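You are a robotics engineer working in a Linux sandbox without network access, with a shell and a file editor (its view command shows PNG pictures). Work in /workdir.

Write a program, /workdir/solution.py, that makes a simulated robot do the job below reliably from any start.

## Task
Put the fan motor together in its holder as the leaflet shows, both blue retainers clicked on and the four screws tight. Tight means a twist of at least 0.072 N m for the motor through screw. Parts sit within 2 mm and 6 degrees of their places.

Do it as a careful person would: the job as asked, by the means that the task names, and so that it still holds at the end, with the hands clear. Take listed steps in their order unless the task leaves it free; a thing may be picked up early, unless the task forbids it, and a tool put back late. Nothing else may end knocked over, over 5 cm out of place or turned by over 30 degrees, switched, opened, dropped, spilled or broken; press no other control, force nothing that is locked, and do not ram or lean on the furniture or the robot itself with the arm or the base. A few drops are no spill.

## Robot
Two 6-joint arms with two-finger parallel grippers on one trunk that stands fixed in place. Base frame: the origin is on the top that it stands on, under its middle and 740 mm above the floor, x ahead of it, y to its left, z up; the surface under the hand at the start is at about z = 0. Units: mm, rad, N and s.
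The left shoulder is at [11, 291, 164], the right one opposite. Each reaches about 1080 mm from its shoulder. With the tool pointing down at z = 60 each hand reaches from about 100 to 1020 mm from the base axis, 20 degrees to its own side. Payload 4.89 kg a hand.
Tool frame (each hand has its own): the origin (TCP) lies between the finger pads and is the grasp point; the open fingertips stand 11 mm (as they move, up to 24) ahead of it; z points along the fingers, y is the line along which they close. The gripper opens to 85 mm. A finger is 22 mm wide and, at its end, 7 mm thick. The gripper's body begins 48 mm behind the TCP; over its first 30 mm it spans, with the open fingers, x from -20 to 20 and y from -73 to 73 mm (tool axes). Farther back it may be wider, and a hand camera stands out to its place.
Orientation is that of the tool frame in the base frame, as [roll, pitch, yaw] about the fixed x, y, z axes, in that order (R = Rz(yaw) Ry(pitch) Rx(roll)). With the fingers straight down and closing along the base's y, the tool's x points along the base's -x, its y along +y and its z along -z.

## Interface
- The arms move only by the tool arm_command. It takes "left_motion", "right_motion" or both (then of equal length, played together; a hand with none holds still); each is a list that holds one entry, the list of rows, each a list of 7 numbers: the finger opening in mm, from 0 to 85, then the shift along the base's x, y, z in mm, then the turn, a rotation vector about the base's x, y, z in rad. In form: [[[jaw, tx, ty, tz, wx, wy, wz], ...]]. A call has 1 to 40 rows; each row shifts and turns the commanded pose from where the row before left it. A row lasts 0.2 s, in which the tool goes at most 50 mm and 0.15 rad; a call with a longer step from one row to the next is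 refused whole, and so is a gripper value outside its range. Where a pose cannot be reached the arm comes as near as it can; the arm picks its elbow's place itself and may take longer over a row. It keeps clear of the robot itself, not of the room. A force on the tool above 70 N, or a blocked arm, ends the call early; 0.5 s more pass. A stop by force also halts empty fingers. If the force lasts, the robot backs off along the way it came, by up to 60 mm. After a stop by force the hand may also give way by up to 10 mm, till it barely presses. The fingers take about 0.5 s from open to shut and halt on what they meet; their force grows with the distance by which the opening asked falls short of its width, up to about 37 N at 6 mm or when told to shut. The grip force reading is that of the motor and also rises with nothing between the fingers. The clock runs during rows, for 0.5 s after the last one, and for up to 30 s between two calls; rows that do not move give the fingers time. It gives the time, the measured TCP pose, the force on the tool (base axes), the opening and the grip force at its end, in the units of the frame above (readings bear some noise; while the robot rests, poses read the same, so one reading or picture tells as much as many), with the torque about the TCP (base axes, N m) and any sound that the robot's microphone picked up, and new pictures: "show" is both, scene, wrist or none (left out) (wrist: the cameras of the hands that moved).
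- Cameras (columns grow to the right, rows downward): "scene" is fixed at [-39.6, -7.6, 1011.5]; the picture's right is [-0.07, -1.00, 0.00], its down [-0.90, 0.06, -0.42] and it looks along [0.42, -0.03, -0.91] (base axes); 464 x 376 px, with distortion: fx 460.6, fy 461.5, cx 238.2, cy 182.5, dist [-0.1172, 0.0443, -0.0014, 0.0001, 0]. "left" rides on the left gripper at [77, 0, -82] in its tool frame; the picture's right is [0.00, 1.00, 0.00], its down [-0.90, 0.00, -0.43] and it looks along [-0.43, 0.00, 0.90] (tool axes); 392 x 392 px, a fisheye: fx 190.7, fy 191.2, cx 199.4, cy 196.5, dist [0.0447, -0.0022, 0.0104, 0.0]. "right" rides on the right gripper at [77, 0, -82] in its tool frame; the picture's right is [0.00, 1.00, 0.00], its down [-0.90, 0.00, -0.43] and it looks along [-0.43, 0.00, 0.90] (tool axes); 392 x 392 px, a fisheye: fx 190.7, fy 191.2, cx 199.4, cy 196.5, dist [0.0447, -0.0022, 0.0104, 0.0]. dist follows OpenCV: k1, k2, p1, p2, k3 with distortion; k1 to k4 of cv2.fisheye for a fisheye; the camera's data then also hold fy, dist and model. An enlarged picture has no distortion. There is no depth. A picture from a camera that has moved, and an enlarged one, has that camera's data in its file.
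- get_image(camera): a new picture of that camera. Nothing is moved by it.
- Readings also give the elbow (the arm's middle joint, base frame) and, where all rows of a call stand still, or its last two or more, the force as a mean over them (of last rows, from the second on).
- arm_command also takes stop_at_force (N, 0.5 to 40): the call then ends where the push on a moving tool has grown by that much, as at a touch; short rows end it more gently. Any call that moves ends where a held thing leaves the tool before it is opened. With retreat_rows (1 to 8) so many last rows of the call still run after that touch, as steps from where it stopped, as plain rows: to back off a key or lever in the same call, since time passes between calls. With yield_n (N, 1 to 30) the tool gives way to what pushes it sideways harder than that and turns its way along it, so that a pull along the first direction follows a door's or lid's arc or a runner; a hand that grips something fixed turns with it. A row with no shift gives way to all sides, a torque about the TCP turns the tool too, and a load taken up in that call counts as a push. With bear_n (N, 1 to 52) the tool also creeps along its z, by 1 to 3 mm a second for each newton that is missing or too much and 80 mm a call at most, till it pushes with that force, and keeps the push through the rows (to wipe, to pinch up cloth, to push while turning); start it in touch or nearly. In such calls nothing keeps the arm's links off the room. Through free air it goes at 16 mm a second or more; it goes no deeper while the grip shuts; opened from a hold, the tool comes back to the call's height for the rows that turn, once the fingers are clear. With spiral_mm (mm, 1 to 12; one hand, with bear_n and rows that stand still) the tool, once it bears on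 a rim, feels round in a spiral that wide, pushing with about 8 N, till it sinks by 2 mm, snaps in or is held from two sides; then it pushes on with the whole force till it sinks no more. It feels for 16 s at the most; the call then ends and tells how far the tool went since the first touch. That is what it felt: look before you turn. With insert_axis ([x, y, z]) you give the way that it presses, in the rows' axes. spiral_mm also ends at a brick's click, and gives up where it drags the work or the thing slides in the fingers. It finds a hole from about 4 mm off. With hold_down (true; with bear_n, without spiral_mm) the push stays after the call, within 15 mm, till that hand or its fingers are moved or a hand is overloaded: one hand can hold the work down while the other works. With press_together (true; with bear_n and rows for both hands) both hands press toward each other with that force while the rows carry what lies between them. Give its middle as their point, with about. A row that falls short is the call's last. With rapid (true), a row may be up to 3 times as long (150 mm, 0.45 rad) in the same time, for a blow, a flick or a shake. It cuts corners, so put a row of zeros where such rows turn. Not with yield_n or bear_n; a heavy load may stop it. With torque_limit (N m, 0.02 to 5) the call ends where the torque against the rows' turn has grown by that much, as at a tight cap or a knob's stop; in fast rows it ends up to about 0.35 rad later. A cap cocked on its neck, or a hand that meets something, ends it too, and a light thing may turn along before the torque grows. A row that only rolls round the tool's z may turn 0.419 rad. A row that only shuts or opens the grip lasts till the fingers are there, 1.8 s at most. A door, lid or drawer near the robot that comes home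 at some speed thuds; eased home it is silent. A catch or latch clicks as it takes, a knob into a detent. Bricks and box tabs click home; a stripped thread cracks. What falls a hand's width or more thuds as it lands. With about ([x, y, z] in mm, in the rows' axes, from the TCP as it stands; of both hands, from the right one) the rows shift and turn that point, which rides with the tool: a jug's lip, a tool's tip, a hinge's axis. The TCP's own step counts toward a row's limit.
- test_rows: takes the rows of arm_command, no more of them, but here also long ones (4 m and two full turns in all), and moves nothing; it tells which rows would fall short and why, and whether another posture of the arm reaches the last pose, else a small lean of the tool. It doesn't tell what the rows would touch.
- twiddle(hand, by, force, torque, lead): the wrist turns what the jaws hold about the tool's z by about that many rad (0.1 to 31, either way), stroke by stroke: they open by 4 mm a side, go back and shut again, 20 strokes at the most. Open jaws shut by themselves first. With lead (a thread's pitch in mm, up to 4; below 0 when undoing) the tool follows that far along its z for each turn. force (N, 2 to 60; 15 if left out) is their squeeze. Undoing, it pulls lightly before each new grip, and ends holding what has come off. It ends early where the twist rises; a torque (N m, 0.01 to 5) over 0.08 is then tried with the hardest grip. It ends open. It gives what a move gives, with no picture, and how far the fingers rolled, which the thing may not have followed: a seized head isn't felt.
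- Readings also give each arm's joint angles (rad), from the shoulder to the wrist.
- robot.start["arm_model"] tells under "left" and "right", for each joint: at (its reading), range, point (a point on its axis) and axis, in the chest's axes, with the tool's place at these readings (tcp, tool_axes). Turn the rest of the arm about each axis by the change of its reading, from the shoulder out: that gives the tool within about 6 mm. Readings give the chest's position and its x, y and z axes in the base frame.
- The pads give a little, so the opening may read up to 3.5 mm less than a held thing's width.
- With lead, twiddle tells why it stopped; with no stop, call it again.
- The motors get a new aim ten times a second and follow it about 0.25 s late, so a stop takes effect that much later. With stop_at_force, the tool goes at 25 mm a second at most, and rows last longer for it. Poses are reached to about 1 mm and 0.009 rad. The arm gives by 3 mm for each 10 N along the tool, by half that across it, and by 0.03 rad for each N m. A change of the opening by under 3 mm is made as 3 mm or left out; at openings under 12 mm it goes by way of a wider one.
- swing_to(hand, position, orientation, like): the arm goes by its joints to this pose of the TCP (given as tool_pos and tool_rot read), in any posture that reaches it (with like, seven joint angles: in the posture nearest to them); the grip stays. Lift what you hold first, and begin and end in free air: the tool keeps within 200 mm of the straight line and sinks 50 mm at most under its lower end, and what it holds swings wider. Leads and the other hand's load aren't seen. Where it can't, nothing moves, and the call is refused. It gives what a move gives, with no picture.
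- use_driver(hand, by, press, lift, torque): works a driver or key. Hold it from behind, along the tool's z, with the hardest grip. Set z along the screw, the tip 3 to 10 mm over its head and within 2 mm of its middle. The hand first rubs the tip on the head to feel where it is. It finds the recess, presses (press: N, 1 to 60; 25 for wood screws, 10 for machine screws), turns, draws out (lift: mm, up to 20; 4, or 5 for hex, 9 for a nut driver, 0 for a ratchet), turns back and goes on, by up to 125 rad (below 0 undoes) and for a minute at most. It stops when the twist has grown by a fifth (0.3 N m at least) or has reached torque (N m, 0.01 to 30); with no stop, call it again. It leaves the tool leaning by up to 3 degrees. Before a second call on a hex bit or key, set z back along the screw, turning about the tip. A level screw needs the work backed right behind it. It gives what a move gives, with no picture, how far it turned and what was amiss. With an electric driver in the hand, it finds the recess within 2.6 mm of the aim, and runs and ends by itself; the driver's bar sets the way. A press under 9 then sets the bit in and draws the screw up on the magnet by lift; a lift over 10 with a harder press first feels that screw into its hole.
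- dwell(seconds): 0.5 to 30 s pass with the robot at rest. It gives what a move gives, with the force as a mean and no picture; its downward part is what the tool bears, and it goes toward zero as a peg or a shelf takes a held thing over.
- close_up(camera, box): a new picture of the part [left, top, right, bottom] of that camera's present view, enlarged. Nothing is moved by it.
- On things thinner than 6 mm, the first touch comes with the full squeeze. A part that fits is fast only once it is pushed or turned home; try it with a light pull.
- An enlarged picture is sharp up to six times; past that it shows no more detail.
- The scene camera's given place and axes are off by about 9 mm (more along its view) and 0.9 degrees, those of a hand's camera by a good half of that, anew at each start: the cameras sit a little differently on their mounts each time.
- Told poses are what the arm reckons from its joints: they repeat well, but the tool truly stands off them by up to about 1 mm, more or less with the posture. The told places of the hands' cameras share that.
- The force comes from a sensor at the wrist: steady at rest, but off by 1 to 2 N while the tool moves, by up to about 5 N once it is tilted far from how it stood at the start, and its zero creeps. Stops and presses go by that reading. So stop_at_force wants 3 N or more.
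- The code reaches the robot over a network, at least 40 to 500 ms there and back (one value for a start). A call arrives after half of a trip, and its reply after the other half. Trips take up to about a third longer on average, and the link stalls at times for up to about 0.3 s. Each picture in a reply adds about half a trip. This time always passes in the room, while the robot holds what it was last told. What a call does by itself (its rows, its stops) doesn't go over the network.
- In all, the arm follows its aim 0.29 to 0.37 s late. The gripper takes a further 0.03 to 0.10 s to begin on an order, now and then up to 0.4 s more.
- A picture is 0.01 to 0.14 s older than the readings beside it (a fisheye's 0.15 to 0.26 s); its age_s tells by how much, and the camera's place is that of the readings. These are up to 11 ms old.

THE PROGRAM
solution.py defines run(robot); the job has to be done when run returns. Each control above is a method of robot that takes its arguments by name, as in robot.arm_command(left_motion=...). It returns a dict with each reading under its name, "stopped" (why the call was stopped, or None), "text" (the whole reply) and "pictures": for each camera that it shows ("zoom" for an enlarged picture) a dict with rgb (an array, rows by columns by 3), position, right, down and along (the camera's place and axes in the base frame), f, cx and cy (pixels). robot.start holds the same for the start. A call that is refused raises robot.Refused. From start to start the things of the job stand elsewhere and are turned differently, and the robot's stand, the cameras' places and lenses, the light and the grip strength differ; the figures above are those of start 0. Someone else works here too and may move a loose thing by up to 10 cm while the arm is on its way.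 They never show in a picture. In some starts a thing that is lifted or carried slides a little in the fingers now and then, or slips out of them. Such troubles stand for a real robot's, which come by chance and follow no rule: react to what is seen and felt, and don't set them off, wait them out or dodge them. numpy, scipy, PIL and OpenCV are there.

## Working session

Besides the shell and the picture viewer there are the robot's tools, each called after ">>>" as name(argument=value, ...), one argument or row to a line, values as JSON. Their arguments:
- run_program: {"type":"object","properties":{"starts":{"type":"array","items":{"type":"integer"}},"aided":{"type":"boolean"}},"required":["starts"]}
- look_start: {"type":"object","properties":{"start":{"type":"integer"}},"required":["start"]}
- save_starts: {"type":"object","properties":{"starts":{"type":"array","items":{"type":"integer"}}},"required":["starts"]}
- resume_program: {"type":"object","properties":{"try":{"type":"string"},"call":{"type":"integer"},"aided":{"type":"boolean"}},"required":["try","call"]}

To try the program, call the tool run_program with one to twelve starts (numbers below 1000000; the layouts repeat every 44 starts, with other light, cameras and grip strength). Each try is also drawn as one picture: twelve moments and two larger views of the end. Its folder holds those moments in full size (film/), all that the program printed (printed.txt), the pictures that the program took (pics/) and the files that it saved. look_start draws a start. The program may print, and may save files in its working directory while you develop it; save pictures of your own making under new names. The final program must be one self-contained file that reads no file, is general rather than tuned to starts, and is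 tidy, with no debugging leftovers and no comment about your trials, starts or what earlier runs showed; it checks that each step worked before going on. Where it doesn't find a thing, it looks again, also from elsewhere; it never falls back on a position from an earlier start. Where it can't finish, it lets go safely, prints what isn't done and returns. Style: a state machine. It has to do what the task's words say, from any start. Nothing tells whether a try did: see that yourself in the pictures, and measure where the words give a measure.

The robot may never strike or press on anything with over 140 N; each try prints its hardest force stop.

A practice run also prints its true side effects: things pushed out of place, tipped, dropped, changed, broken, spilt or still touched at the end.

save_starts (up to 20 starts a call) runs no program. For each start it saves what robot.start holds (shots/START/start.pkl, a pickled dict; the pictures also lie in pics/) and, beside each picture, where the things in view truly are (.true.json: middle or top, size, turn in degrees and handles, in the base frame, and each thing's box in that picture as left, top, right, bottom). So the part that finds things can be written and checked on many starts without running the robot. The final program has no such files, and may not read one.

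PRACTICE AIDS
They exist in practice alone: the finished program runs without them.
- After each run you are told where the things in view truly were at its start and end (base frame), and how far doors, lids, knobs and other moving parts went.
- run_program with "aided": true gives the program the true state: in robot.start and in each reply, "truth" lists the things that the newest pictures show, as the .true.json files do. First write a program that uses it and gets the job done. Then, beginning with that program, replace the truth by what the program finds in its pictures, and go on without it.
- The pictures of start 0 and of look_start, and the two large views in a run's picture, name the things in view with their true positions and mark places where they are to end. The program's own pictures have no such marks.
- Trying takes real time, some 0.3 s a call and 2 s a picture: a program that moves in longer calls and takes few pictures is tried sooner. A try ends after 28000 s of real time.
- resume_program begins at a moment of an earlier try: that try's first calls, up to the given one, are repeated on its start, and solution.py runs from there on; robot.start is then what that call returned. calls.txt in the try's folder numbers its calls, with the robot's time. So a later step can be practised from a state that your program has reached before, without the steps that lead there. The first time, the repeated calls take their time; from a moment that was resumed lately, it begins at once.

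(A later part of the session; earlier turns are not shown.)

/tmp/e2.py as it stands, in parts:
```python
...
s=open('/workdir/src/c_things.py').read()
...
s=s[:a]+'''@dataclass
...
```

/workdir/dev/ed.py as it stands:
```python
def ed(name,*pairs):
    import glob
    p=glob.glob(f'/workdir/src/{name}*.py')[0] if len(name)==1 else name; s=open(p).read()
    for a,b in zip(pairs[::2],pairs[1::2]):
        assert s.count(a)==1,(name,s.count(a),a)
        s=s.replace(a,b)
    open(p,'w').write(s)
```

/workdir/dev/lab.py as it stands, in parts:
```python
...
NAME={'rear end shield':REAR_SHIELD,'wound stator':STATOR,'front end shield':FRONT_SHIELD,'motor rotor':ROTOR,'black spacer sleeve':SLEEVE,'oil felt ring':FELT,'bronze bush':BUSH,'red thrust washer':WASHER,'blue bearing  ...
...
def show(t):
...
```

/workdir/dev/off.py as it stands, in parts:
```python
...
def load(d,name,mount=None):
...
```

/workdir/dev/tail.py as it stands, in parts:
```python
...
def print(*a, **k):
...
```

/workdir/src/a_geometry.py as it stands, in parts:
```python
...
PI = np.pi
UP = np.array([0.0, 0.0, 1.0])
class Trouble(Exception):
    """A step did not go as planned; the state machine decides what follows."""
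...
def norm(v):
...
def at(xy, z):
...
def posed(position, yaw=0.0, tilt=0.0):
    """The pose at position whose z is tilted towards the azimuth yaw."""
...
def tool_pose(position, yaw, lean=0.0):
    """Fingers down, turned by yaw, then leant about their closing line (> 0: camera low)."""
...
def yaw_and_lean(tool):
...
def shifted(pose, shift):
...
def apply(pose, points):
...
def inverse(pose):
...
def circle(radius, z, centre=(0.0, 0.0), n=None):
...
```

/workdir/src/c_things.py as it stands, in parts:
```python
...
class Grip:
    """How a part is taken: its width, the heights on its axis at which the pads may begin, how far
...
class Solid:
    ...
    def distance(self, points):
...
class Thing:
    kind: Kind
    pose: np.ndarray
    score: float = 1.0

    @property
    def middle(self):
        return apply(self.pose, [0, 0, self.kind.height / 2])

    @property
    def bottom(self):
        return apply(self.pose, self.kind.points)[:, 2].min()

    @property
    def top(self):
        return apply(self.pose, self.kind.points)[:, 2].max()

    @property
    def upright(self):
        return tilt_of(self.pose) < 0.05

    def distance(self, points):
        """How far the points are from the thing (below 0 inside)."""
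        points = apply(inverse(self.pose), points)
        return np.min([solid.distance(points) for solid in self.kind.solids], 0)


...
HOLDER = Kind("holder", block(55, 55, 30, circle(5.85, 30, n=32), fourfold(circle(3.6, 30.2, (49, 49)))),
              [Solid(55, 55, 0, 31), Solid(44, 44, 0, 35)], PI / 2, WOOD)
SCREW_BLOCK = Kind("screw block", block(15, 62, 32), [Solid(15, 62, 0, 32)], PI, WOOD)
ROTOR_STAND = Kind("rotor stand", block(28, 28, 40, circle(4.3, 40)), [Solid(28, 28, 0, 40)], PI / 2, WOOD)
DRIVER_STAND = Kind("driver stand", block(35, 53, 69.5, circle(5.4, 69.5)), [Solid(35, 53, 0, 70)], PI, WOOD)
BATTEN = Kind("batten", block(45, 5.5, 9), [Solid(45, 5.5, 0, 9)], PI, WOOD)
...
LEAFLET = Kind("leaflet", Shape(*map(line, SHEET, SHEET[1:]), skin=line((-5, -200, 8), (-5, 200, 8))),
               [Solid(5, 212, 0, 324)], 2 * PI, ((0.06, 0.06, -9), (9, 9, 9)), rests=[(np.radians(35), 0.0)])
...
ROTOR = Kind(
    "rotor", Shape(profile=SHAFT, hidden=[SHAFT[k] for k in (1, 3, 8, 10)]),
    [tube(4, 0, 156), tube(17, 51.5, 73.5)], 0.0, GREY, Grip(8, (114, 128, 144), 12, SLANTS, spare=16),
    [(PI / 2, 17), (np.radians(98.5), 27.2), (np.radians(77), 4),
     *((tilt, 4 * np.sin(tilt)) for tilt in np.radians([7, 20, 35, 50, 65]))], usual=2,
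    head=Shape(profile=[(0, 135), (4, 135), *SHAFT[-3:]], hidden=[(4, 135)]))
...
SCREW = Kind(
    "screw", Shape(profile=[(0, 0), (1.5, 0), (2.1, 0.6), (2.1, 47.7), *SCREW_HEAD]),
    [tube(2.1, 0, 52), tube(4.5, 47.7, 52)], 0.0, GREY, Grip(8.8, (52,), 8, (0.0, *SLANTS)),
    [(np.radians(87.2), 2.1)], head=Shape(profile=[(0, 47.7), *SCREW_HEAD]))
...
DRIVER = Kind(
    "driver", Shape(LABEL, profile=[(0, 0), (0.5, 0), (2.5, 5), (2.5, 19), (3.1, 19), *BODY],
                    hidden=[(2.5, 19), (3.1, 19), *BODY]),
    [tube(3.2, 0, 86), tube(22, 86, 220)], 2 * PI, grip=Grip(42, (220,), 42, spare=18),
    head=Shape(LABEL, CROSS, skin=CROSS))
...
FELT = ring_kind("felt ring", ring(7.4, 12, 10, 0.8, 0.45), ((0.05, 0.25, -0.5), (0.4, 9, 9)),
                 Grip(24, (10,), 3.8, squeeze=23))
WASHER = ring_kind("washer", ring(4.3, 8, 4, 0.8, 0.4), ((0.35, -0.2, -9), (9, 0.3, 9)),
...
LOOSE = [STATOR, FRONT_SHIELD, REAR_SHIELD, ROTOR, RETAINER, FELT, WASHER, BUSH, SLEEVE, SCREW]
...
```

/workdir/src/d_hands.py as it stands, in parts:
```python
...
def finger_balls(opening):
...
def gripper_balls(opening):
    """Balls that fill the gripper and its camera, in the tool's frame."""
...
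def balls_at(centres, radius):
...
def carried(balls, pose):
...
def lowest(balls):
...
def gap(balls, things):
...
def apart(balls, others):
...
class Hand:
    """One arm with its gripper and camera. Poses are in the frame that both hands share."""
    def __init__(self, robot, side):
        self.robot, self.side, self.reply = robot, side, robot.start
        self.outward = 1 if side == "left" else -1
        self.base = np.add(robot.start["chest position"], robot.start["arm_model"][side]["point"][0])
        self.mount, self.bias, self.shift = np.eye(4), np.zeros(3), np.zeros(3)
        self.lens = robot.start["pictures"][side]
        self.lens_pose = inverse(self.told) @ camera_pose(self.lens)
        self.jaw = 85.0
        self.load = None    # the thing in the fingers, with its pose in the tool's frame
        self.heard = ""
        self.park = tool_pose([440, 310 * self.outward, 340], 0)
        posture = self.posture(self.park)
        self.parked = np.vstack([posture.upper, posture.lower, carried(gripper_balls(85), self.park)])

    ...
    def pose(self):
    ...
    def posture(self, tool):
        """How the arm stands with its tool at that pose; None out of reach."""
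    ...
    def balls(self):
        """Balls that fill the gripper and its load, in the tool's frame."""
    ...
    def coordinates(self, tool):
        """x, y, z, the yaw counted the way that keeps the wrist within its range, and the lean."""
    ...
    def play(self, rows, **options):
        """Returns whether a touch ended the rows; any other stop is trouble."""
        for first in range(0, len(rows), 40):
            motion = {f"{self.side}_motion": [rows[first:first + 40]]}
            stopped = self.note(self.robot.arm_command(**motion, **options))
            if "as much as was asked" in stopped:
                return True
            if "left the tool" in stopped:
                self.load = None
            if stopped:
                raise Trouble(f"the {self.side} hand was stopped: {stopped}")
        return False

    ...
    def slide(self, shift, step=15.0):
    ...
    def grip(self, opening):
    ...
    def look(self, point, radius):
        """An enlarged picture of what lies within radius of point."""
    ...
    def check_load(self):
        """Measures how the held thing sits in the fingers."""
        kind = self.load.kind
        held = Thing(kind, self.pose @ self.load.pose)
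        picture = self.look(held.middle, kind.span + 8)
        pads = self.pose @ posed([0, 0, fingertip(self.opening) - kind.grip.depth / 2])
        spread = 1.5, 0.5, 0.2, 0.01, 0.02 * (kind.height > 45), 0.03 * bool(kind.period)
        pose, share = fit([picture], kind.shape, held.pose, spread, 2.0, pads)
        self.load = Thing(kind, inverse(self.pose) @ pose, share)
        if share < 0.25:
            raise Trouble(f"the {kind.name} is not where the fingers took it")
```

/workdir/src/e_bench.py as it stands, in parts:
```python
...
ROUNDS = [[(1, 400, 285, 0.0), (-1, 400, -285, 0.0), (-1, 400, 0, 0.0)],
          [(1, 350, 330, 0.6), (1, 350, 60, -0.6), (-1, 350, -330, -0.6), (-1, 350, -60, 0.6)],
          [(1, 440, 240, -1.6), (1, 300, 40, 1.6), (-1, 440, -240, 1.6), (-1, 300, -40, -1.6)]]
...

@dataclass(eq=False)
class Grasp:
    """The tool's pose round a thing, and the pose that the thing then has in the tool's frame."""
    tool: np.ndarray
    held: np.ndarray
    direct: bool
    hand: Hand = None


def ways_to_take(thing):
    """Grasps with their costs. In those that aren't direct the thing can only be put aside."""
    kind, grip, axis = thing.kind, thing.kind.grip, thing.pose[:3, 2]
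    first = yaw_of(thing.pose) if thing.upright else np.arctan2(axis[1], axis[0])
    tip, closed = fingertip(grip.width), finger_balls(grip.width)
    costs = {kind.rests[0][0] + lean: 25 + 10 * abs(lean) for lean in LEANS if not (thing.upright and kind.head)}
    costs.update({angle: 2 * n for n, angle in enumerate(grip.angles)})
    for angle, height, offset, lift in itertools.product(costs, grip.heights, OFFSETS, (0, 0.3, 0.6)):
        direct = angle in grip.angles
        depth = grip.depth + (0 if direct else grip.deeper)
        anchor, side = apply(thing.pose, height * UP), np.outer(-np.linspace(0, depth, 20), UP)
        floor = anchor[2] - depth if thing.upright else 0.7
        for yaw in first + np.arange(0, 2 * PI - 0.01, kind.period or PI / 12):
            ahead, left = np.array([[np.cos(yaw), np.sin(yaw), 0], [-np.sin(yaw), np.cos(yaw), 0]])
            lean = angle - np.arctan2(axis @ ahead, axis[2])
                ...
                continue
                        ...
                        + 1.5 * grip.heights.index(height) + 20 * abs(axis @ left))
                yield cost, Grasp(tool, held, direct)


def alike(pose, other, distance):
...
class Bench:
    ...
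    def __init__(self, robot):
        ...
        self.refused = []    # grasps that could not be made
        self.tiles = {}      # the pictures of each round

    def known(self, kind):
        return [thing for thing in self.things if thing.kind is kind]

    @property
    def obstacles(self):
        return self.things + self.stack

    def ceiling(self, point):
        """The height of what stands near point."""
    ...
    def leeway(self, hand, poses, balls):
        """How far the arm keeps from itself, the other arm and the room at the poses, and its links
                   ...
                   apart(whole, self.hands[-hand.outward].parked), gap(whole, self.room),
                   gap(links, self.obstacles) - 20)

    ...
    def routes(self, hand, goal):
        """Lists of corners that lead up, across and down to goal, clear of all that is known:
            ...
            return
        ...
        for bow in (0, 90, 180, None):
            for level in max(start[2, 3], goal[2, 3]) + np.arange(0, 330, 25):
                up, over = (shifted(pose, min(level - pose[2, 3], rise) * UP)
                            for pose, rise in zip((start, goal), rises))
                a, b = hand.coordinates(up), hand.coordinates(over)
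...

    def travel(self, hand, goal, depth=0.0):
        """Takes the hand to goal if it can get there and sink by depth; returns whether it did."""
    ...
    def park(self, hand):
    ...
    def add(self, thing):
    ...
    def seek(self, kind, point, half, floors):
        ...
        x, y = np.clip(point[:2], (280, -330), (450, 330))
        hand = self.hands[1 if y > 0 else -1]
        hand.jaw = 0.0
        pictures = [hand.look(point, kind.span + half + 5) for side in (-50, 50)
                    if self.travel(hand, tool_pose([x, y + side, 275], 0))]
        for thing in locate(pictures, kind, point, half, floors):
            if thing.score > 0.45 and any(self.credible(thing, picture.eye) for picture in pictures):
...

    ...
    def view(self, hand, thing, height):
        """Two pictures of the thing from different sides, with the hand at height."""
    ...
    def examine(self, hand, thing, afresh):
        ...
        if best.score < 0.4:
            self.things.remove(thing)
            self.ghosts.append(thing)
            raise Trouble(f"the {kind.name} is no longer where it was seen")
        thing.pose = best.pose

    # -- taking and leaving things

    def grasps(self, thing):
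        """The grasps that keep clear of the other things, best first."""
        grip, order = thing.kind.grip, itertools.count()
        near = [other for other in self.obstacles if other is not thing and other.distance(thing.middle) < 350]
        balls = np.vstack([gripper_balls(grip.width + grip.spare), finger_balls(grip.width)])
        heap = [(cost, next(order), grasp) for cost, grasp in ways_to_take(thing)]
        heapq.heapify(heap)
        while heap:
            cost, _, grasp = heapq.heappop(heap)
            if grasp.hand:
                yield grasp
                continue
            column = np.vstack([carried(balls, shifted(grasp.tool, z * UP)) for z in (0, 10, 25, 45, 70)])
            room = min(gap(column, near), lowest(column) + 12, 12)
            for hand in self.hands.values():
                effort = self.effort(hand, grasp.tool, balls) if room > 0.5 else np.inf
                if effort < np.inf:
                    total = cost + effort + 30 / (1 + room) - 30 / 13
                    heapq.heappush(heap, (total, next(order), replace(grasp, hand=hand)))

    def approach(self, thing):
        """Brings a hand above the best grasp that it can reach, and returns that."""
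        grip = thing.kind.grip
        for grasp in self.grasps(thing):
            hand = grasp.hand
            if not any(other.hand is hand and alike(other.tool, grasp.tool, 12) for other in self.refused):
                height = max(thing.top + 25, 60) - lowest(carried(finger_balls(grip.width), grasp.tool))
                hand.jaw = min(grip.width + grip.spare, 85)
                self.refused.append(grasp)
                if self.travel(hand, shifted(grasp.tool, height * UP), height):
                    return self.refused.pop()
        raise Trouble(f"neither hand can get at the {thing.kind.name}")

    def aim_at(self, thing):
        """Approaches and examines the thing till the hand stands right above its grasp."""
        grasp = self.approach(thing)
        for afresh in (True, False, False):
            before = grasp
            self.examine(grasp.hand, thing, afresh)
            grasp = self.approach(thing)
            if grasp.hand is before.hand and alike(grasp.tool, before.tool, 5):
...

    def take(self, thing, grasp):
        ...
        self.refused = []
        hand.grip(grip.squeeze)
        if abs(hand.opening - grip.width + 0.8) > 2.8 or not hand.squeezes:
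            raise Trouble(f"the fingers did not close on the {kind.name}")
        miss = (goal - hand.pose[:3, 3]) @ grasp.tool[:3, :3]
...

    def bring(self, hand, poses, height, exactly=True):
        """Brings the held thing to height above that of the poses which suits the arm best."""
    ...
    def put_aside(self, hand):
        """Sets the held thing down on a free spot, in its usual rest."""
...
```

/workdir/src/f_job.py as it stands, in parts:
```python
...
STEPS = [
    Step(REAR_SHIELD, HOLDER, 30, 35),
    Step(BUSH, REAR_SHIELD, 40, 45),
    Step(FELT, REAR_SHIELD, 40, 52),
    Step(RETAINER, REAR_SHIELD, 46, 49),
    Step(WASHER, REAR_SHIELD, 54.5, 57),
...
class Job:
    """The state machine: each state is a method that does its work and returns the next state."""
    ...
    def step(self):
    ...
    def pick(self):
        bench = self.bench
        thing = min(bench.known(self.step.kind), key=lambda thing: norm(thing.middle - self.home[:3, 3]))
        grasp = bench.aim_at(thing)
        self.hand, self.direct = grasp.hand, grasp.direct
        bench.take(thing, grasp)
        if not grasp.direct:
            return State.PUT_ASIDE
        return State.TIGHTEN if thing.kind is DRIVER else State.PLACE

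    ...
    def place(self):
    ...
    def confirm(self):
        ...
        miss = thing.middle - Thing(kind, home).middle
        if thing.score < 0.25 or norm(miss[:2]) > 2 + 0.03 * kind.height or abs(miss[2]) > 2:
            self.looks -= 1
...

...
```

```bash
cd /workdir && cat > /tmp/e3.py <<'E'
exec(open('/workdir/dev/ed.py').read())
ed('d','''    @property
    def squeezes(self):
        return self.reply[f"{self.side}_grip_force"] > 0.35
''','''    def spans(self, kind):
        """Whether the fingers stand as they would on a thing of the kind."""
        return abs(self.opening - kind.grip.width + 0.3) < 2.3
''',
'''            if "as much as was asked" in stopped:
                return True
            if "left the tool" in stopped:
                self.load = None
            if stopped:
''','''            if self.load and ("left the tool" in stopped or not self.spans(self.load.kind)):
                name, self.load, self.lost = self.load.kind.name, None, self.foot
                raise Trouble(f"the {name} slipped out of the {self.side} hand")
            if "as much as was asked" in stopped:
                return True
            if stopped:
''',
'''        self.heard = ""
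''','''        self.lost = None    # where the last thing slipped out of them
        self.heard = ""
''',
'''        if share < 0.25:
''','''        if share < 0.25:
            if self.reply[f"{self.side}_grip_force"] < 0.35:
                self.load = None
''')
ed('c','Grip(24, (10,), 3.8, squeeze=23)','Grip(23.3, (10,), 3.8, squeeze=23)')
ed('e','''        hand.grip(grip.squeeze)
        if abs(hand.opening - grip.width + 0.8) > 2.8 or not hand.squeezes:
''','''        hand.grip(grip.squeeze if grasp.direct else 0.94 * grip.squeeze)
        if not hand.spans(kind):
''','''        self.things.remove(thing)
        self.tiles = {}
        hand.slide((hover - hand.pose[2, 3]) * UP, 10)
        hand.check_load()
''','''        self.tiles = {}
        try:
            hand.slide((hover - hand.pose[2, 3]) * UP, 10)
            hand.check_load()
        finally:
            if hand.load:
                self.things.remove(thing)
''')
ed('f','thing.score < 0.25 or','thing.score < 0.48 or')
E
python /tmp/e3.py && cat > dev/plan.py <<'E'
exec(open('/workdir/dev/lab.py').read())
import copy
T=pickle.load(open('/workdir/dev/truth20.pkl','rb'))
class Fake:
    class Refused(Exception): pass
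    def __init__(s,n):
        s.start=pickle.load(open(f'/workdir/shots/{n}/start.pkl','rb')); s.r={k:v for k,v in s.start.items() if k!='pictures'}; s.r['stopped']=None; s.n=0; s.rows=0; s.hold={}
    def test_rows(s,**k): return {'text':'ok'}
    def arm_command(s,left_motion=None,right_motion=None,**k):
        side='left' if left_motion else 'right'; r=s.r=dict(s.r); s.n+=1
        p=np.array(r[side+'_tool_pos'],float);R=Rotation.from_euler('xyz',r[side+'_tool_rot'])
        for row in (left_motion or right_motion)[0]:
            p=p+row[1:4];R=Rotation.from_rotvec(row[4:])*R; s.rows+=1
        r[side+'_tool_pos']=p;r[side+'_tool_rot']=R.as_euler('xyz');r[side+'_gripper_width']=max(row[0],s.hold.get(side,0));r[side+'_grip_force']=20
        return r
def true_thing(t):
    k=NAME[t['name']];tilt=np.radians(t['tilt']);yaw=np.radians(t['yaw'])
    if t['tilt']<3: return Thing(k,posed(at(t['centre'],max(t['centre'][2]-k.height/2,0) if t['centre'][2]-k.height/2>2 else 0),yaw))
    p=posed([0,0,0],yaw,tilt);return Thing(k,shifted(p,np.array(t['centre'])-Thing(k,p).middle))
def setup(n,shift=(0,0)):
    f=Fake(n);job=Job(f);b=job.bench
    sc=[true_thing(t) for t in T[n] if t['name'] in NAME and NAME[t['name']] is not SCREW]
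    screws=[t['centre'] for t in T[n] if NAME.get(t['name']) is SCREW]
    h=HOLD[n]+shift
    for t in sc: t.pose=shifted(t.pose,at(shift,0))
    b.add(Thing(HOLDER,posed(at(h,0))))
    for k,o in ((SCREW_BLOCK,(90,-210)),(DRIVER_STAND,(100,-360)),(ROTOR_STAND,(85,245)),(BATTEN,(-15,-285))): b.add(Thing(k,posed(at(h+o,0))))
    b.things+=sc
    b.things.append(Thing(LEAFLET,posed(at(h+(219,0),0),0,np.radians(35))))
    return f,job,b
if __name__=='__main__':
    print([t['name'] for t in T[3]]); print([t for t in T[10] if 'rotor' in t['name']])
E
python dev/plan.py; grep -h "holder \[" runs/023_start*/log.txt | awk 'NR%4==0' | sed 's/.*holder/holder/' | head -12; grep -h "leaflet \[" runs/023_start*/log.txt | cut -c14-70;  ls shots/3; python - <<'E'
import json,glob
for f in glob.glob('/workdir/shots/3/pics/*scene*.true.json'):
    d=json.load(open(f)); print([ (t['name'],t.get('middle') or t.get('centre')) for t in (d if isinstance(d,list) else d.get('things',d))][:30])
E
```

```text
['rear end shield', 'wound stator', 'front end shield', 'motor rotor', 'black spacer sleeve', 'oil felt ring', 'bronze bush', 'red thrust washer', 'oil felt ring', 'bronze bush', 'red thrust washer', 'blue bearing retainer', 'blue bearing retainer', 'motor through screw', 'motor through screw', 'motor through screw']
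[{'name': 'motor rotor', 'centre': [460.0, -81.0, 17.0], 'size': [35.0, 35.0, 156.0], 'yaw': -142.0, 'tilt': 90, 'foot_top_z': [0.0, 35.0], 'box': [125, 78, 188, 134]}]
holder [320.48 -25.23] 0.026433162473821922
holder [268.96 -25.36] -0.0017057710836119074
holder [320.1  -74.81] -0.047214858961002
holder [319.6   75.22] -0.02631332482468273
holder [319.03 -25.33] -0.07536830818372513
holder [269.96 -25.07] 0.006660780017944826
holder [320.37  24.8 ] -0.2332228699218977
holder [319.55  74.07] -0.026362854501687155
holder [270.1  -74.75] 0.058472343935320456
holder [319.53 -24.22] -0.12997040426630213
holder [319.9  -25.66] -0.20822204112315196
holder [320.04 -24.82] -0.10026286357630262
eaflet ['leaflet foot [530.95 -40.69   0.  ] mid [623.87 
eaflet ['leaflet foot [485.78 -25.05   0.  ] mid [578.7  
eaflet ['leaflet foot [538.61 -74.42   0.  ] mid [631.53 
eaflet ['leaflet foot [507.96 155.42   0.  ] mid [600.88 
eaflet ['leaflet foot [536.41  21.25   0.  ] mid [629.33 
eaflet ['leaflet foot [482.75 -77.35   0.  ] mid [575.66 
eaflet ['leaflet foot [538.66  40.07   0.  ] mid [631.58 
eaflet ['leaflet foot [537.36  72.45   0.  ] mid [630.28 
eaflet ['leaflet foot [488.11 -73.63   0.  ] mid [581.03 
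eaflet ['leaflet foot [499.11  67.14   0.  ] mid [592.02 
eaflet ['leaflet foot [537.37 -28.29   0.  ] mid [630.29 
eaflet ['leaflet foot [532.59 -23.68   0.  ] mid [625.51 
pics
start.pkl
[('rear end shield', [122.0, 268.0, 17.0]), ('wound stator', [343.0, 108.0, 21.0]), ('front end shield', [223.0, 311.0, 18.0]), ('motor rotor', [347.0, -60.0, 17.0]), ('black spacer sleeve', [85.0, 93.0, 5.0]), ('oil felt ring', [170.0, -76.0, 5.0]), ('bronze bush', [429.0, -305.0, 6.0]), ('red thrust washer', [153.0, -318.0, 2.0]), ('oil felt ring', [315.0, -171.0, 5.0]), ('bronze bush', [194.0, -437.0, 6.0]), ('red thrust washer', [309.0, -316.0, 2.0]), ('blue bearing retainer', [435.0, -183.0, 5.0]), ('blue bearing retainer', [176.0, -206.0, 5.0]), ('motor through screw', [360.0, -190.0, 30.0]), ('motor through screw', [360.0, -220.0, 30.0]), ('motor through screw', [360.0, -250.0, 30.0])]
```

```bash
cd /workdir && python - <<'E'
s=open('dev/plan.py').read()
s=s[:s.index("if __name__")]
s=s.replace("p=posed([0,0,0],yaw,tilt)","p=posed([0,0,0],yaw-PI/2 if k is ROTOR else -PI/2,tilt)")
s=s.replace("h=HOLD[n]+shift","h=np.array([screws[0][0]-90,min((-75,-25,25,75),key=lambda y:sum(min(abs(c[1]-(y-210+o)) for o in (45,15,-15,-45)) for c in screws))])+shift")
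s+='''
def trial(n,shift=(0,0)):
    f,job,b=setup(n,np.array(shift));notes=[];t0=time.time()
    h=b.known(HOLDER)[0]
    if any(gap(balls_at(t.middle[None],0),b.room)<12+t.kind.radius for t in b.things if t.kind.grip): return None
    def check(hand): pass
    Hand.check_load=check
    try:
        for side,x,y,yaw in sum(ROUNDS,[]):
            b.hands[side].jaw=0.
            if not b.travel(b.hands[side],tool_pose([x,y,350],yaw)): notes.append(f'post{side,x,y}')
        for t in b.things:
            if t.kind.grip and t.kind not in (DRIVER,SCREW):
                x,y=np.clip(t.middle[:2],(280,-330),(450,330));hand=b.hands[1 if y>0 else -1]
                if not all(b.travel(hand,tool_pose([x,y+s,275],0)) for s in (-50,50)): notes.append(f'seek{x,y}')
        for job.done,step in enumerate(STEPS):
            for k in range(3):
                if not b.known(step.kind): notes.append('absent '+step.kind.name);break
                thing=min(b.known(step.kind),key=lambda t:norm(t.middle-job.home[:3,3]))
                g=b.approach(thing);hand=g.hand;hover=hand.pose[2,3];b.refused=[]
                hand.slide(g.tool[:3,3]-hand.pose[:3,3]);f.hold[hand.side]=step.kind.grip.width;hand.grip(step.kind.grip.squeeze)
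                hand.load=Thing(step.kind,g.held);b.things.remove(thing);hand.slide((hover-hand.pose[2,3])*UP)
                off=(inverse(g.tool)@thing.pose)[:3,3]-g.held[:3,3]
                if not g.direct or abs(g.held[0,3])>5 and step.kind is not ROTOR or norm(off)>1.5: notes.append('%s%s x%.0f l%.0f e%.1f'%('' if g.direct else 'IND ',step.kind.name,g.held[0,3],np.degrees(yaw_and_lean(g.tool)[1]),norm(off)))
                if g.direct: break
                b.put_aside(hand);f.hold={}
            if not hand.load: b.stack.append(Thing(step.kind,job.home));continue
            if step.kind is DRIVER:
                for sc in [t for t in b.stack if t.kind is SCREW]:
                    b.bring(hand,[posed(apply(sc.pose,[0,0,52]),hand.coordinates(hand.pose)[3])],b.ceiling(sc.middle)+15)
            job.hand=hand;job.shaft_top=job.home[:3,3]
            b.lower=lambda hand,e,home: hand.slide(home-hand.foot)
            job.place();f.hold={};hand.grip(hand.jaw)
            home=job.home
            class P: pass
            hand.look=lambda *a: None
            b.view(hand,Thing(step.kind,home),max(b.ceiling(home[:3,3]),Thing(step.kind,home).top)+45)
            b.stack.append(Thing(step.kind,home))
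        for hand in b.hands.values():
            if not b.park(hand): notes.append('nopark')
    except Trouble as e: notes.append(f'TROUBLE {job.done} {e} at {thing.middle.round()}')
    return f'{n} {shift} h={h.middle[:2]} t={time.time()-t0:.0f} rows={f.rows} {notes}'
if __name__=='__main__':
    for a in sys.argv[1:]:
        v=[int(x) for x in a.split(',')]
        r=trial(v[0],tuple(v[1:]) or (0,0))
        if r: print(r,flush=True)
'''
open('dev/plan.py','w').write(s)
E
export OMP_NUM_THREADS=1; (python dev/plan.py 0 1 2 3 4 5 6 7 8 9 > /tmp/p1.txt 2>&1 &) ; python dev/plan.py 10 11 12 13 14 15 16 17 18 19 > /tmp/p2.txt 2>&1; sleep 20; cat /tmp/p1.txt /tmp/p2.txt
```

```text
0 (0, 0) h=[320. -25.] t=38 rows=2720 ['IND retainer x-10 l-45 e0.0']
2 (0, 0) h=[320. -25.] t=39 rows=2953 ['IND front end shield x10 l15 e0.0', 'IND retainer x-10 l-45 e0.0']
3 (0, 0) h=[270. -25.] t=91 rows=3382 ['IND rear end shield x-14 l-45 e0.0', 'IND bush x-8 l-30 e0.0', 'IND washer x8 l15 e0.0', 'IND sleeve x3 l15 e0.0', 'IND washer x10 l30 e0.0', 'IND bush x-9 l-45 e0.0', 'IND retainer x3 l15 e0.0']
4 (0, 0) h=[320.  25.] t=93 rows=2739 ['washer x9 l0 e0.0', 'IND front end shield x-22 l-30 e0.0', 'IND retainer x3 l15 e0.0']
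5 (0, 0) h=[320.  75.] t=33 rows=2559 ['seek(np.float64(280.0), np.float64(-33.0))', 'seek(np.float64(295.0), np.float64(-59.0))', 'seek(np.float64(280.0), np.float64(-93.0))', 'seek(np.float64(280.0), np.float64(-154.0))', 'front end shield x-7 l0 e0.0']
7 (0, 0) h=[320. -25.] t=37 rows=2897 ['IND washer x8 l15 e0.0']
10 (0, 0) h=[320. -75.] t=66 rows=2844 ['seek(np.float64(280.0), np.float64(32.0))', 'IND washer x-10 l-30 e0.0', 'IND retainer x-7 l-30 e0.0']
11 (0, 0) h=[320.  75.] t=14 rows=686 ['seek(np.float64(280.0), np.float64(-106.0))', 'seek(np.float64(280.0), np.float64(-100.0))', 'TROUBLE 1 neither hand can get at the bush at [409.  76.   6.]']
12 (0, 0) h=[320. -25.] t=50 rows=2899 ['IND washer x-10 l-30 e0.0', 'IND retainer x-7 l-30 e0.0']
13 (0, 0) h=[220. -25.] t=35 rows=2936 ['IND stator x-22 l-45 e0.0', 'IND washer x-10 l-30 e0.0']
14 (0, 0) h=[320.  75.] t=41 rows=2856 ['seek(np.float64(280.0), np.float64(-53.0))', 'seek(np.float64(297.0), np.float64(-249.0))', 'IND rotor x110 l0 e0.0', 'IND bush x-4 l-15 e0.0']
16 (0, 0) h=[320.  75.] t=30 rows=2623 ['seek(np.float64(296.0), np.float64(-153.0))', 'seek(np.float64(280.0), np.float64(-162.0))', 'seek(np.float64(280.0), np.float64(-95.0))', 'seek(np.float64(280.0), np.float64(-48.0))', 'seek(np.float64(280.0), np.float64(-240.0))', 'seek(np.float64(280.0), np.float64(-49.0))']
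18 (0, 0) h=[270.  75.] t=47 rows=2663 ['seek(np.float64(280.0), np.float64(-156.0))', 'seek(np.float64(280.0), np.float64(-230.0))', 'seek(np.float64(280.0), np.float64(-153.0))', 'seek(np.float64(280.0), np.float64(-108.0))', 'IND bush x-8 l-30 e0.0']
19 (0, 0) h=[320.  75.] t=33 rows=2664 ['seek(np.float64(290.0), np.float64(-250.0))', 'absent washer', 'IND retainer x-10 l-30 e0.0']
```

```bash
cd /workdir && cat > /tmp/q.py <<'E'
exec(open('/workdir/dev/plan.py').read().split("if __name__")[0])
im=np.full((640,1100,3),255,np.uint8)
def px(p): return (int(550-p[1]),int(600-p[0]))
for n in range(20):
    f,job,b=setup(n,np.zeros(2))
    for t in b.things:
        if t.kind.grip and t.kind not in (DRIVER,SCREW):
            cv2.circle(im,px(t.middle),int(t.kind.radius),(200,0,0) if t.kind.radius>20 else (0,0,200),1)
            g=gap(balls_at(t.middle[None],0),b.room)
            if g<14+t.kind.radius: print(n,t.kind.name,t.middle.round(),round(g))
for h in b.hands.values():
    cv2.circle(im,px(h.base),98,(0,0,0),1);cv2.circle(im,px(h.parked[1]),82,(0,150,0),1)
cv2.circle(im,px([-40,0]),110,(0,0,0),1)
cv2.imwrite('t.png',im[...,::-1])
f,job,b=setup(16,np.zeros(2));hand=b.hands[-1];hand.jaw=0.
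for y in (-100,-200):
    g=tool_pose([280,y,275],0);p=hand.posture(g);print(b.leeway(hand,[g],hand.balls()),apart(carried(hand.balls(),g),p.upper),gap(p.lower,b.obstacles),b.travel(hand,g))
print(hand.pose[:3,3],b.leeway(hand,[hand.pose],hand.balls()),b.leeway(hand,[hand.park],hand.balls()),b.leeway(b.hands[1],[b.hands[1].park],hand.balls()))
E
python /tmp/q.py
```

```text
1 felt ring [ 81. -55.   5.] 23
6 retainer [ 169. -457.    6.] 17
13 stator [171. 330.  21.] 45
15 front end shield [ 71. 104.  18.] 42
17 sleeve [ 166. -377.    5.] 16
-10.793248857731896 247.1364919203442 257.9463644421813 False
-8.701519776452812 174.64326575524063 263.7028431820919 False
[ 565.  -298.5  285.7] 52.13526900388092 44.63112138211778 194.63112138211778
```

View /workdir/t.png

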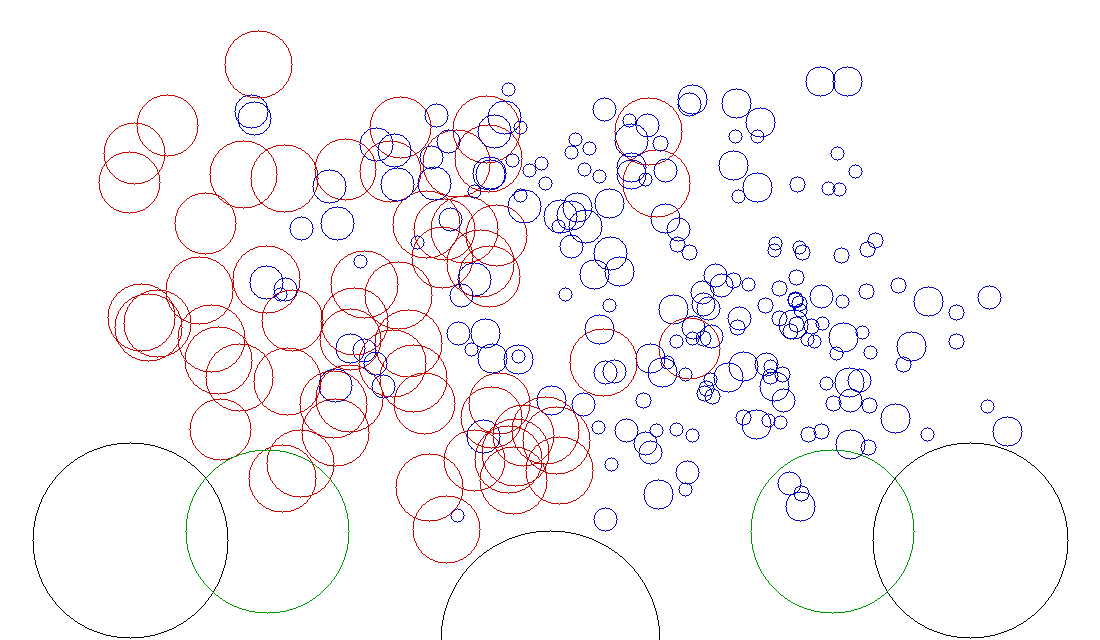

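```bash
cd /workdir && cat > /tmp/e4.py <<'E'
exec(open('/workdir/dev/ed.py').read())
s=open('/workdir/src/e_bench.py').read()
a=s.index('    def grasps(');b=s.index('    def aim_at(')
s=s[:a]+'''    def grasps(self, thing):
        """The grasps that keep clear of the other things, cheapest first."""
        grip = thing.kind.grip
        near = [other for other in self.obstacles if other is not thing and other.distance(thing.middle) < 350]
        balls = np.vstack([gripper_balls(grip.width + grip.spare), finger_balls(grip.width)])
        heap = sorted(ways_to_take(thing))
        while heap:
            grasp = heapq.heappop(heap)
            if grasp.hand:
                if not any(other.hand is grasp.hand and alike(other.tool, grasp.tool, 12) for other in self.refused):
                    yield grasp
                continue
            column = np.vstack([carried(balls, shifted(grasp.tool, z * UP)) for z in (0, 10, 25, 45, 70)])
            room = min(gap(column, near), lowest(column) + 12, 12)
            for hand in self.hands.values():
                effort = self.effort(hand, grasp.tool, balls) if room > 0.5 else np.inf
                if effort < np.inf:
                    cost = grasp.cost + effort + 30 / (1 + room) - 30 / 13
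                    heapq.heappush(heap, replace(grasp, cost=cost, hand=hand))

    def choose(self, kind):
        """The thing of the kind that is easiest to take; failing that, a part that lies next to one."""
        wanted = self.known(kind)
        neighbours = [thing for thing in self.things if thing.kind in LOOSE and thing.kind is not kind
                      and any(thing.distance(other.middle) < kind.span + 40 for other in wanted)]
        for things in (wanted, neighbours):
            costs = [next((grasp.cost for grasp in self.grasps(thing)), np.inf) for thing in things]
            if min(costs, default=np.inf) < np.inf:
                return things[np.argmin(costs)]
        self.refused = []
        raise Trouble(f"neither hand can get at a {kind.name}")

    def approach(self, thing):
        """Brings a hand above the best grasp that it can reach, and returns that."""
        grip = thing.kind.grip
        for grasp in self.grasps(thing):
            height = max(thing.top + 25, 60) - lowest(carried(finger_balls(grip.width), grasp.tool))
            grasp.hand.jaw = min(grip.width + grip.spare, 85)
            self.refused.append(grasp)
            if self.travel(grasp.hand, shifted(grasp.tool, height * UP), height):
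                return self.refused.pop()
        raise Trouble(f"neither hand can get at the {thing.kind.name}")

'''+s[b:]
open('/workdir/src/e_bench.py','w').write(s)
ed('e','''@dataclass(eq=False)
class Grasp:
    """The tool's pose round a thing, and the pose that the thing then has in the tool's frame."""
    tool: np.ndarray
    held: np.ndarray
    direct: bool
    hand: Hand = None
''','''@dataclass(eq=False)
class Grasp:
    """The tool's pose round a thing, and the pose that the thing then has in the tool's frame.
    From a grasp that isn't direct the thing can only be put aside."""
    cost: float
    tool: np.ndarray
    held: np.ndarray
    direct: bool
    hand: Hand = None

    def __lt__(self, other):
        return self.cost < other.cost
''','''    """Grasps with their costs. In those that aren't direct the thing can only be put aside."""
''','''    """All grasps that suit the thing as it lies, whatever stands round it."""
''','yield cost, Grasp(tool, held, direct)','yield Grasp(cost, tool, held, direct)',
'''        hand = self.hands[1 if y > 0 else -1]
        hand.jaw = 0.0
        pictures = [hand.look(point, kind.span + half + 5) for side in (-50, 50)
                    if self.travel(hand, tool_pose([x, y + side, 275], 0))]
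        for thing in''','''        hand, pictures = self.hands[1 if y > 0 else -1], []
        hand.jaw = 0.0
        for shift in ((0, -50), (0, 50), (90, -50), (90, 50)):
            if len(pictures) < 2 and self.travel(hand, tool_pose(at(np.add((x, y), shift), 275), 0)):
                pictures.append(hand.look(point, kind.span + half + 5))
        for thing in''')
ed('f','''        thing = min(bench.known(self.step.kind), key=lambda thing: norm(thing.middle - self.home[:3, 3]))
        grasp = bench.aim_at(thing)
        self.hand, self.direct = grasp.hand, grasp.direct
        bench.take(thing, grasp)
        if not grasp.direct:
''','''        thing = bench.choose(self.step.kind)
        grasp = bench.aim_at(thing)
        self.hand, self.direct = grasp.hand, grasp.direct and thing.kind is self.step.kind
        bench.take(thing, grasp)
        if not self.direct:
''')
ed('/workdir/dev/plan.py','''    if any(gap(balls_at(t.middle[None],0),b.room)<12+t.kind.radius for t in b.things if t.kind.grip): return None
''','''    if any(shift) and any(gap(balls_at(t.middle[None],0),b.room)<t.kind.radius for t in b.things if t.kind.grip): return None
''','''                if not all(b.travel(hand,tool_pose([x,y+s,275],0)) for s in (-50,50)): notes''','''                if sum(b.travel(hand,tool_pose([x+q,y+s,275],0)) for s in (-50,50) for q in (0,90))<2: notes''',
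'thing=min(b.known(step.kind),key=lambda t:norm(t.middle-job.home[:3,3]))','thing=b.choose(step.kind)','if g.direct: break','if g.direct and thing.kind is step.kind: break',
'f.hold[hand.side]=step.kind.grip.width;hand.grip(step.kind.grip.squeeze)','f.hold[hand.side]=thing.kind.grip.width;hand.grip(thing.kind.grip.squeeze)','hand.load=Thing(step.kind,g.held)','hand.load=Thing(thing.kind,g.held)',
"notes.append('%s%s x%.0f l%.0f e%.1f'%('' if g.direct else 'IND ',step.kind.name,g.held[0,3],np.degrees(yaw_and_lean(g.tool)[1]),norm(off)))","notes.append('%s%s x%.0f l%.0f %s%s'%('' if g.direct else 'IND ',thing.kind.name,apply(g.held,thing.kind.grip.heights[0]*UP)[0],np.degrees(yaw_and_lean(g.tool)[1]),hand.side[0],thing.middle[:2].round()))")
E
python /tmp/e4.py; export OMP_NUM_THREADS=1; (python dev/plan.py 0 1 2 3 4 5 6 7 8 9 > /tmp/p1.txt 2>&1 &) ; timeout 570 python dev/plan.py 10 11 12 13 14 15 16 17 18 19 > /tmp/p2.txt 2>&1; cat /tmp/p1.txt /tmp/p2.txt
```

```text
0 (0, 0) h=[320. -25.] t=58 rows=2912 ['IND retainer x-3 l-45 r[ 156. -300.]']
1 (0, 0) h=[270. -25.] t=100 rows=3294 ['IND rotor x0 l0 r[394.  26.]', 'IND sleeve x-1 l-45 r[ 412. -278.]', 'IND washer x-8 l-30 r[ 169. -271.]', 'IND felt ring x1 l15 r[ 81. -55.]', 'IND retainer x1 l15 l[ 413. -207.]']
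2 (0, 0) h=[320. -25.] t=56 rows=3207 ['IND front end shield x1 l15 l[168. 215.]', 'IND retainer x-3 l-45 r[ 182. -345.]']
3 (0, 0) h=[270. -25.] t=149 rows=3638 ['IND rear end shield x-3 l-45 l[122. 268.]', 'IND bush x-2 l-30 r[ 429. -305.]', 'IND washer x7 l15 l[ 309. -316.]', 'IND sleeve x1 l15 r[85. 93.]', 'IND washer x8 l30 r[ 153. -318.]', 'IND bush x-1 l-45 r[ 194. -437.]', 'IND retainer x1 l15 r[ 435. -183.]']
4 (0, 0) h=[320.  25.] t=125 rows=3003 ['washer x9 l0 r[ 276. -246.]', 'IND front end shield x-5 l-30 l[137. 250.]', 'IND retainer x1 l15 l[ 478. -210.]']
5 (0, 0) h=[320.  75.] t=51 rows=2947 ['front end shield x-7 l0 l[240. 332.]']
10 (0, 0) h=[320. -75.] t=83 rows=3100 ['IND washer x-8 l-30 r[ 288. -406.]', 'IND retainer x-2 l-30 r[  94. -250.]']
11 (0, 0) h=[320.  75.] t=46 rows=3015 []
12 (0, 0) h=[320. -25.] t=74 rows=3153 ['IND washer x-8 l-30 r[ 166. -258.]', 'IND retainer x-2 l-30 r[ 519. -297.]']
13 (0, 0) h=[220. -25.] t=47 rows=3208 ['IND stator x-0 l-45 l[171. 330.]', 'IND washer x-8 l-30 r[ 107. -251.]']
14 (0, 0) h=[320.  75.] t=65 rows=3125 ['IND rotor x-4 l0 l[482. 296.]', 'IND bush x-1 l-15 l[ 464. -185.]']
15 (0, 0) h=[270. -25.] t=108 rows=3235 ['IND washer x-8 l-30 r[ 416. -247.]', 'IND front end shield x-3 l-45 l[ 71. 104.]', 'IND bush x1 l15 l[ 404. -188.]']
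16 (0, 0) h=[320.  75.] t=52 rows=2952 []
17 (0, 0) h=[320. -25.] t=68 rows=3141 ['IND sleeve x-1 l-45 r[ 166. -377.]']
```

```bash
cd /workdir && cat > /tmp/q.py <<'E'
exec(open('/workdir/dev/plan.py').read().split("if __name__")[0])
def why(n,xy):
    f,job,b=setup(n,np.zeros(2))
    t=min((t for t in b.things if t.kind.grip),key=lambda t:norm(t.middle[:2]-xy))
    print(n,show(t),[ (o.kind.name,round(float(o.distance(t.middle)))) for o in b.things if o is not t and o.distance(t.middle)<80])
    for g in itertools.islice(b.grasps(t),3): print('  ',round(g.cost,1),g.direct,g.hand.side,np.degrees(yaw_and_lean(g.tool)).round())
    grip=t.kind.grip;balls = np.vstack([gripper_balls(grip.width + grip.spare), finger_balls(grip.width)])
    for g in sorted(ways_to_take(t))[:24:4]:
        column = np.vstack([carried(balls, shifted(g.tool, z * UP)) for z in (0, 10, 25, 45, 70)])
        o=min((o for o in b.things if o is not t),key=lambda o:gap(column,[o]))
        print('   d',round(g.cost,1),np.degrees(yaw_and_lean(g.tool)).round(),o.kind.name,round(gap(column,[o]),1),[round(b.leeway(h,[g.tool],balls)) if h.posture(g.tool) else None for h in b.hands.values()])
why(1,(413,-207));why(3,(429,-305));why(14,(464,-185))
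E
OMP_NUM_THREADS=1 python /tmp/q.py; cat /tmp/p1.txt | tail -4 | cut -c1-200
```

```text
1 retainer foot [ 413. -207.    0.] mid [ 413.  -207.     5.5] yaw 148.0 tilt 0.0 az 0 sc 1.00 [('screw block', 38), ('screw', 54), ('screw', 52), ('screw', 66), ('rear end shield', 66), ('sleeve', 64), ('leaflet', 72)]
   37.4 False left [-2. 15.]
   39.6 False left [178. -15.]
   40.0 False left [-2. 15.]
   d 0.0 [163.   0.] screw block 12.3 [22, -32]
   d 0.0 [-92.   0.] screw block -10.1 [22, -32]
   d 0.0 [-122.    0.] screw block -10.1 [22, -32]
   d 0.0 [-47.   0.] screw block -5.8 [22, -32]
   d 0.0 [13.  0.] screw block 16.5 [22, -32]
   d 0.0 [88.  0.] screw block -10.1 [22, -32]
3 bush foot [ 429. -305.    0.] mid [ 429. -305.    6.] yaw -51.0 tilt 0.0 az 0 sc 1.00 [('screw block', 55), ('screw', 71), ('driver stand', 36)]
   37.8 False right [ -6. -30.]
   38.9 False right [ -6. -30.]
   40.7 False right [ -6. -30.]
   d 0.0 [159.   0.] driver stand -14.2 [8, -18]
   d 0.0 [144.   0.] driver stand -18.2 [8, -18]
   d 0.0 [-21.   0.] driver stand -14.2 [8, -18]
   d 0.0 [39.  0.] driver -18.4 [8, -18]
   d 0.0 [114.   0.] driver stand -13.6 [8, -18]
   d 0.0 [-111.    0.] screw 7.0 [8, -18]
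14 bush foot [ 464. -185.    0.] mid [ 464. -185.    6.] yaw 77.0 tilt 0.0 az 0 sc 1.00 [('screw block', 39), ('screw', 62), ('screw', 52), ('driver stand', 48)]
   37.5 False left [ 17. -15.]
   37.6 False left [ 32. -15.]
   39.5 False right [ 32. -30.]
   d 0.0 [-148.    0.] screw block 7.4 [19, -24]
   d 0.0 [62.  0.] driver -17.0 [19, -24]
   d 0.0 [152.   0.] driver stand -14.7 [19, -24]
   d 0.0 [-118.    0.] screw block -3.5 [19, -24]
   d 0.0 [-58.   0.] screw block -1.7 [19, -24]
   d 0.0 [2. 0.] driver stand -11.8 [19, -24]
2 (0, 0) h=[320. -25.] t=56 rows=3207 ['IND front end shield x1 l15 l[168. 215.]', 'IND retainer x-3 l-45 r[ 182. -345.]']
3 (0, 0) h=[270. -25.] t=149 rows=3638 ['IND rear end shield x-3 l-45 l[122. 268.]', 'IND bush x-2 l-30 r[ 429. -305.]', 'IND washer x7 l15 l[ 309. -316.]', 'IND sleeve x1 l15 r[85. 93.]', 'IND washer
4 (0, 0) h=[320.  25.] t=125 rows=3003 ['washer x9 l0 r[ 276. -246.]', 'IND front end shield x-5 l-30 l[137. 250.]', 'IND retainer x1 l15 l[ 478. -210.]']
5 (0, 0) h=[320.  75.] t=51 rows=2947 ['front end shield x-7 l0 l[240. 332.]']
```

```bash
cd /workdir && pkill -f dev/plan.py; python - <<'E'
exec(open('/workdir/dev/ed.py').read())
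ed('d','tool_pose([440, 310 * self.outward, 340], 0)','tool_pose([450, 260 * self.outward, 560], 0)')
ed('e','gap(links, self.obstacles) - 20','gap(links, self.obstacles) - 10')
E
cat > /tmp/q.py <<'E'
exec(open('/workdir/dev/plan.py').read().split("if __name__")[0])
def why(n,xy):
    f,job,b=setup(n,np.zeros(2))
    t=min((t for t in b.things if t.kind.grip),key=lambda t:norm(t.middle[:2]-xy))
    for h in b.hands.values(): b.park(h)
    t0=time.time();W=list(ways_to_take(t));print(n,show(t),len(W),time.time()-t0)
    for g in itertools.islice(b.grasps(t),4):
        t1=time.time();grip=t.kind.grip;g.hand.jaw=grip.width+grip.spare;g.hand.grip(g.hand.jaw)
        height = max(t.top + 25, 60) - lowest(carried(finger_balls(grip.width), g.tool))
        r=list(b.routes(g.hand,shifted(g.tool,height*UP)))
        print('  ',round(g.cost,1),g.direct,g.hand.side,np.degrees(yaw_and_lean(g.tool)).round(),len(r),'%.1f %.1f'%(t1-t0,time.time()-t1),b.leeway(g.hand,[g.tool],g.hand.balls()))
why(6,(169,-457));why(1,(413,-207));why(3,(429,-305))
E
OMP_NUM_THREADS=1 python /tmp/q.py
```

```text
6 retainer foot [ 169. -457.    0.] mid [ 169.  -457.     5.5] yaw 117.0 tilt 0.0 az 0 sc 1.00 1896 0.2939469814300537
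   51.9 False right [-33. -45.] 3 8.4 0.6 4.789677208904791
   58.0 False right [147.  45.] 1 8.9 1.3 3.4385376561723575
   58.8 False right [147.  45.] 1 10.3 1.3 5.55921937368899
   62.5 False right [147.  45.] 1 11.6 1.3 3.4385376561723575
1 retainer foot [ 413. -207.    0.] mid [ 413.  -207.     5.5] yaw 148.0 tilt 0.0 az 0 sc 1.00 1896 0.2931816577911377
   6.4 True left [-2.  0.] 0 1.3 1.3 96.69123460492975
   6.6 True left [13.  0.] 0 2.5 1.3 96.69123460492975
   6.6 True left [-17.   0.] 0 3.8 1.3 96.69123460492975
   8.4 True left [-167.    0.] 0 5.7 1.4 96.69123460492978
3 bush foot [ 429. -305.    0.] mid [ 429. -305.    6.] yaw -51.0 tilt 0.0 az 0 sc 1.00 2112 0.29781603813171387
   13.4 True left [-141.    0.] 0 2.1 1.5 20.44151214627304
   13.5 True left [-126.    0.] 0 3.6 1.5 20.44151214627304
   14.0 True left [-156.    0.] 0 5.1 1.5 20.441512146272984
   14.4 True left [-111.    0.] 0 6.6 1.5 20.44151214627304
```

```bash
cd /workdir && python - <<'E'
exec(open('/workdir/dev/ed.py').read())
ed('e','''            for level in max(start[2, 3], goal[2, 3]) + np.arange(0, 330, 25):
                up, over = (shifted(pose, min(level - pose[2, 3], rise) * UP)
''','''            for level in min(start[2, 3], goal[2, 3]) + 20 * np.arange(12) ** 1.3:
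                up, over = (shifted(pose, np.clip(level - pose[2, 3], 0, rise) * UP)
''')
E
export OMP_NUM_THREADS=1; (timeout 560 python dev/plan.py 6 8 9 7 0 1 2 3 4 5 > /tmp/p1.txt 2>&1 &) ; timeout 560 python dev/plan.py 18 19 10 11 12 13 14 15 16 17 > /tmp/p2.txt 2>&1; cat /tmp/p1.txt /tmp/p2.txt | sed 's/ (0, 0)//; s/rows=//'
```

```text
6 h=[270. -75.] t=79 3122 ['IND retainer x0 l-45 r[ 169. -457.]']
8 h=[320. -25.] t=23 1919 ['TROUBLE 8 neither hand can get at a washer at [ 316. -198.    5.]']
9 h=[320. -25.] t=55 2956 ['IND felt ring x-2 l-30 r[ 117. -239.]', 'absent retainer']
7 h=[320. -25.] t=45 3048 []
0 h=[320. -25.] t=61 2964 ['IND retainer x-3 l-45 r[ 156. -300.]']
1 h=[270. -25.] t=82 3222 ['washer x-7 l0 l[ 195. -319.]', 'IND rotor x0 l0 r[394.  26.]', 'IND washer x-8 l-30 r[ 169. -271.]', 'IND felt ring x1 l15 r[ 81. -55.]']
2 h=[320. -25.] t=65 3173 ['IND retainer x-3 l-45 r[ 182. -345.]']
3 h=[270. -25.] t=109 3522 ['IND rear end shield x-3 l-45 l[122. 268.]', 'IND sleeve x1 l15 r[85. 93.]', 'IND washer x8 l30 r[ 153. -318.]', 'IND bush x-1 l-45 r[ 194. -437.]']
18 h=[270.  75.] t=58 2980 []
19 h=[320.  75.] t=41 2890 ['absent washer']
10 h=[320. -75.] t=65 3123 ['IND retainer x-2 l-30 r[  94. -250.]']
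11 h=[320.  75.] t=41 3011 []
12 h=[320. -25.] t=55 3135 ['IND washer x-8 l-30 r[ 166. -258.]']
13 h=[220. -25.] t=52 3256 ['IND stator x-0 l-45 l[171. 330.]', 'IND washer x-8 l-30 r[ 107. -251.]']
14 h=[320.  75.] t=42 3088 []
15 h=[270. -25.] t=53 3114 ['IND front end shield x-3 l-45 l[ 71. 104.]']
16 h=[320.  75.] t=48 2961 []
17 h=[320. -25.] t=67 3246 ['IND sleeve x-1 l-45 r[ 166. -377.]']
```

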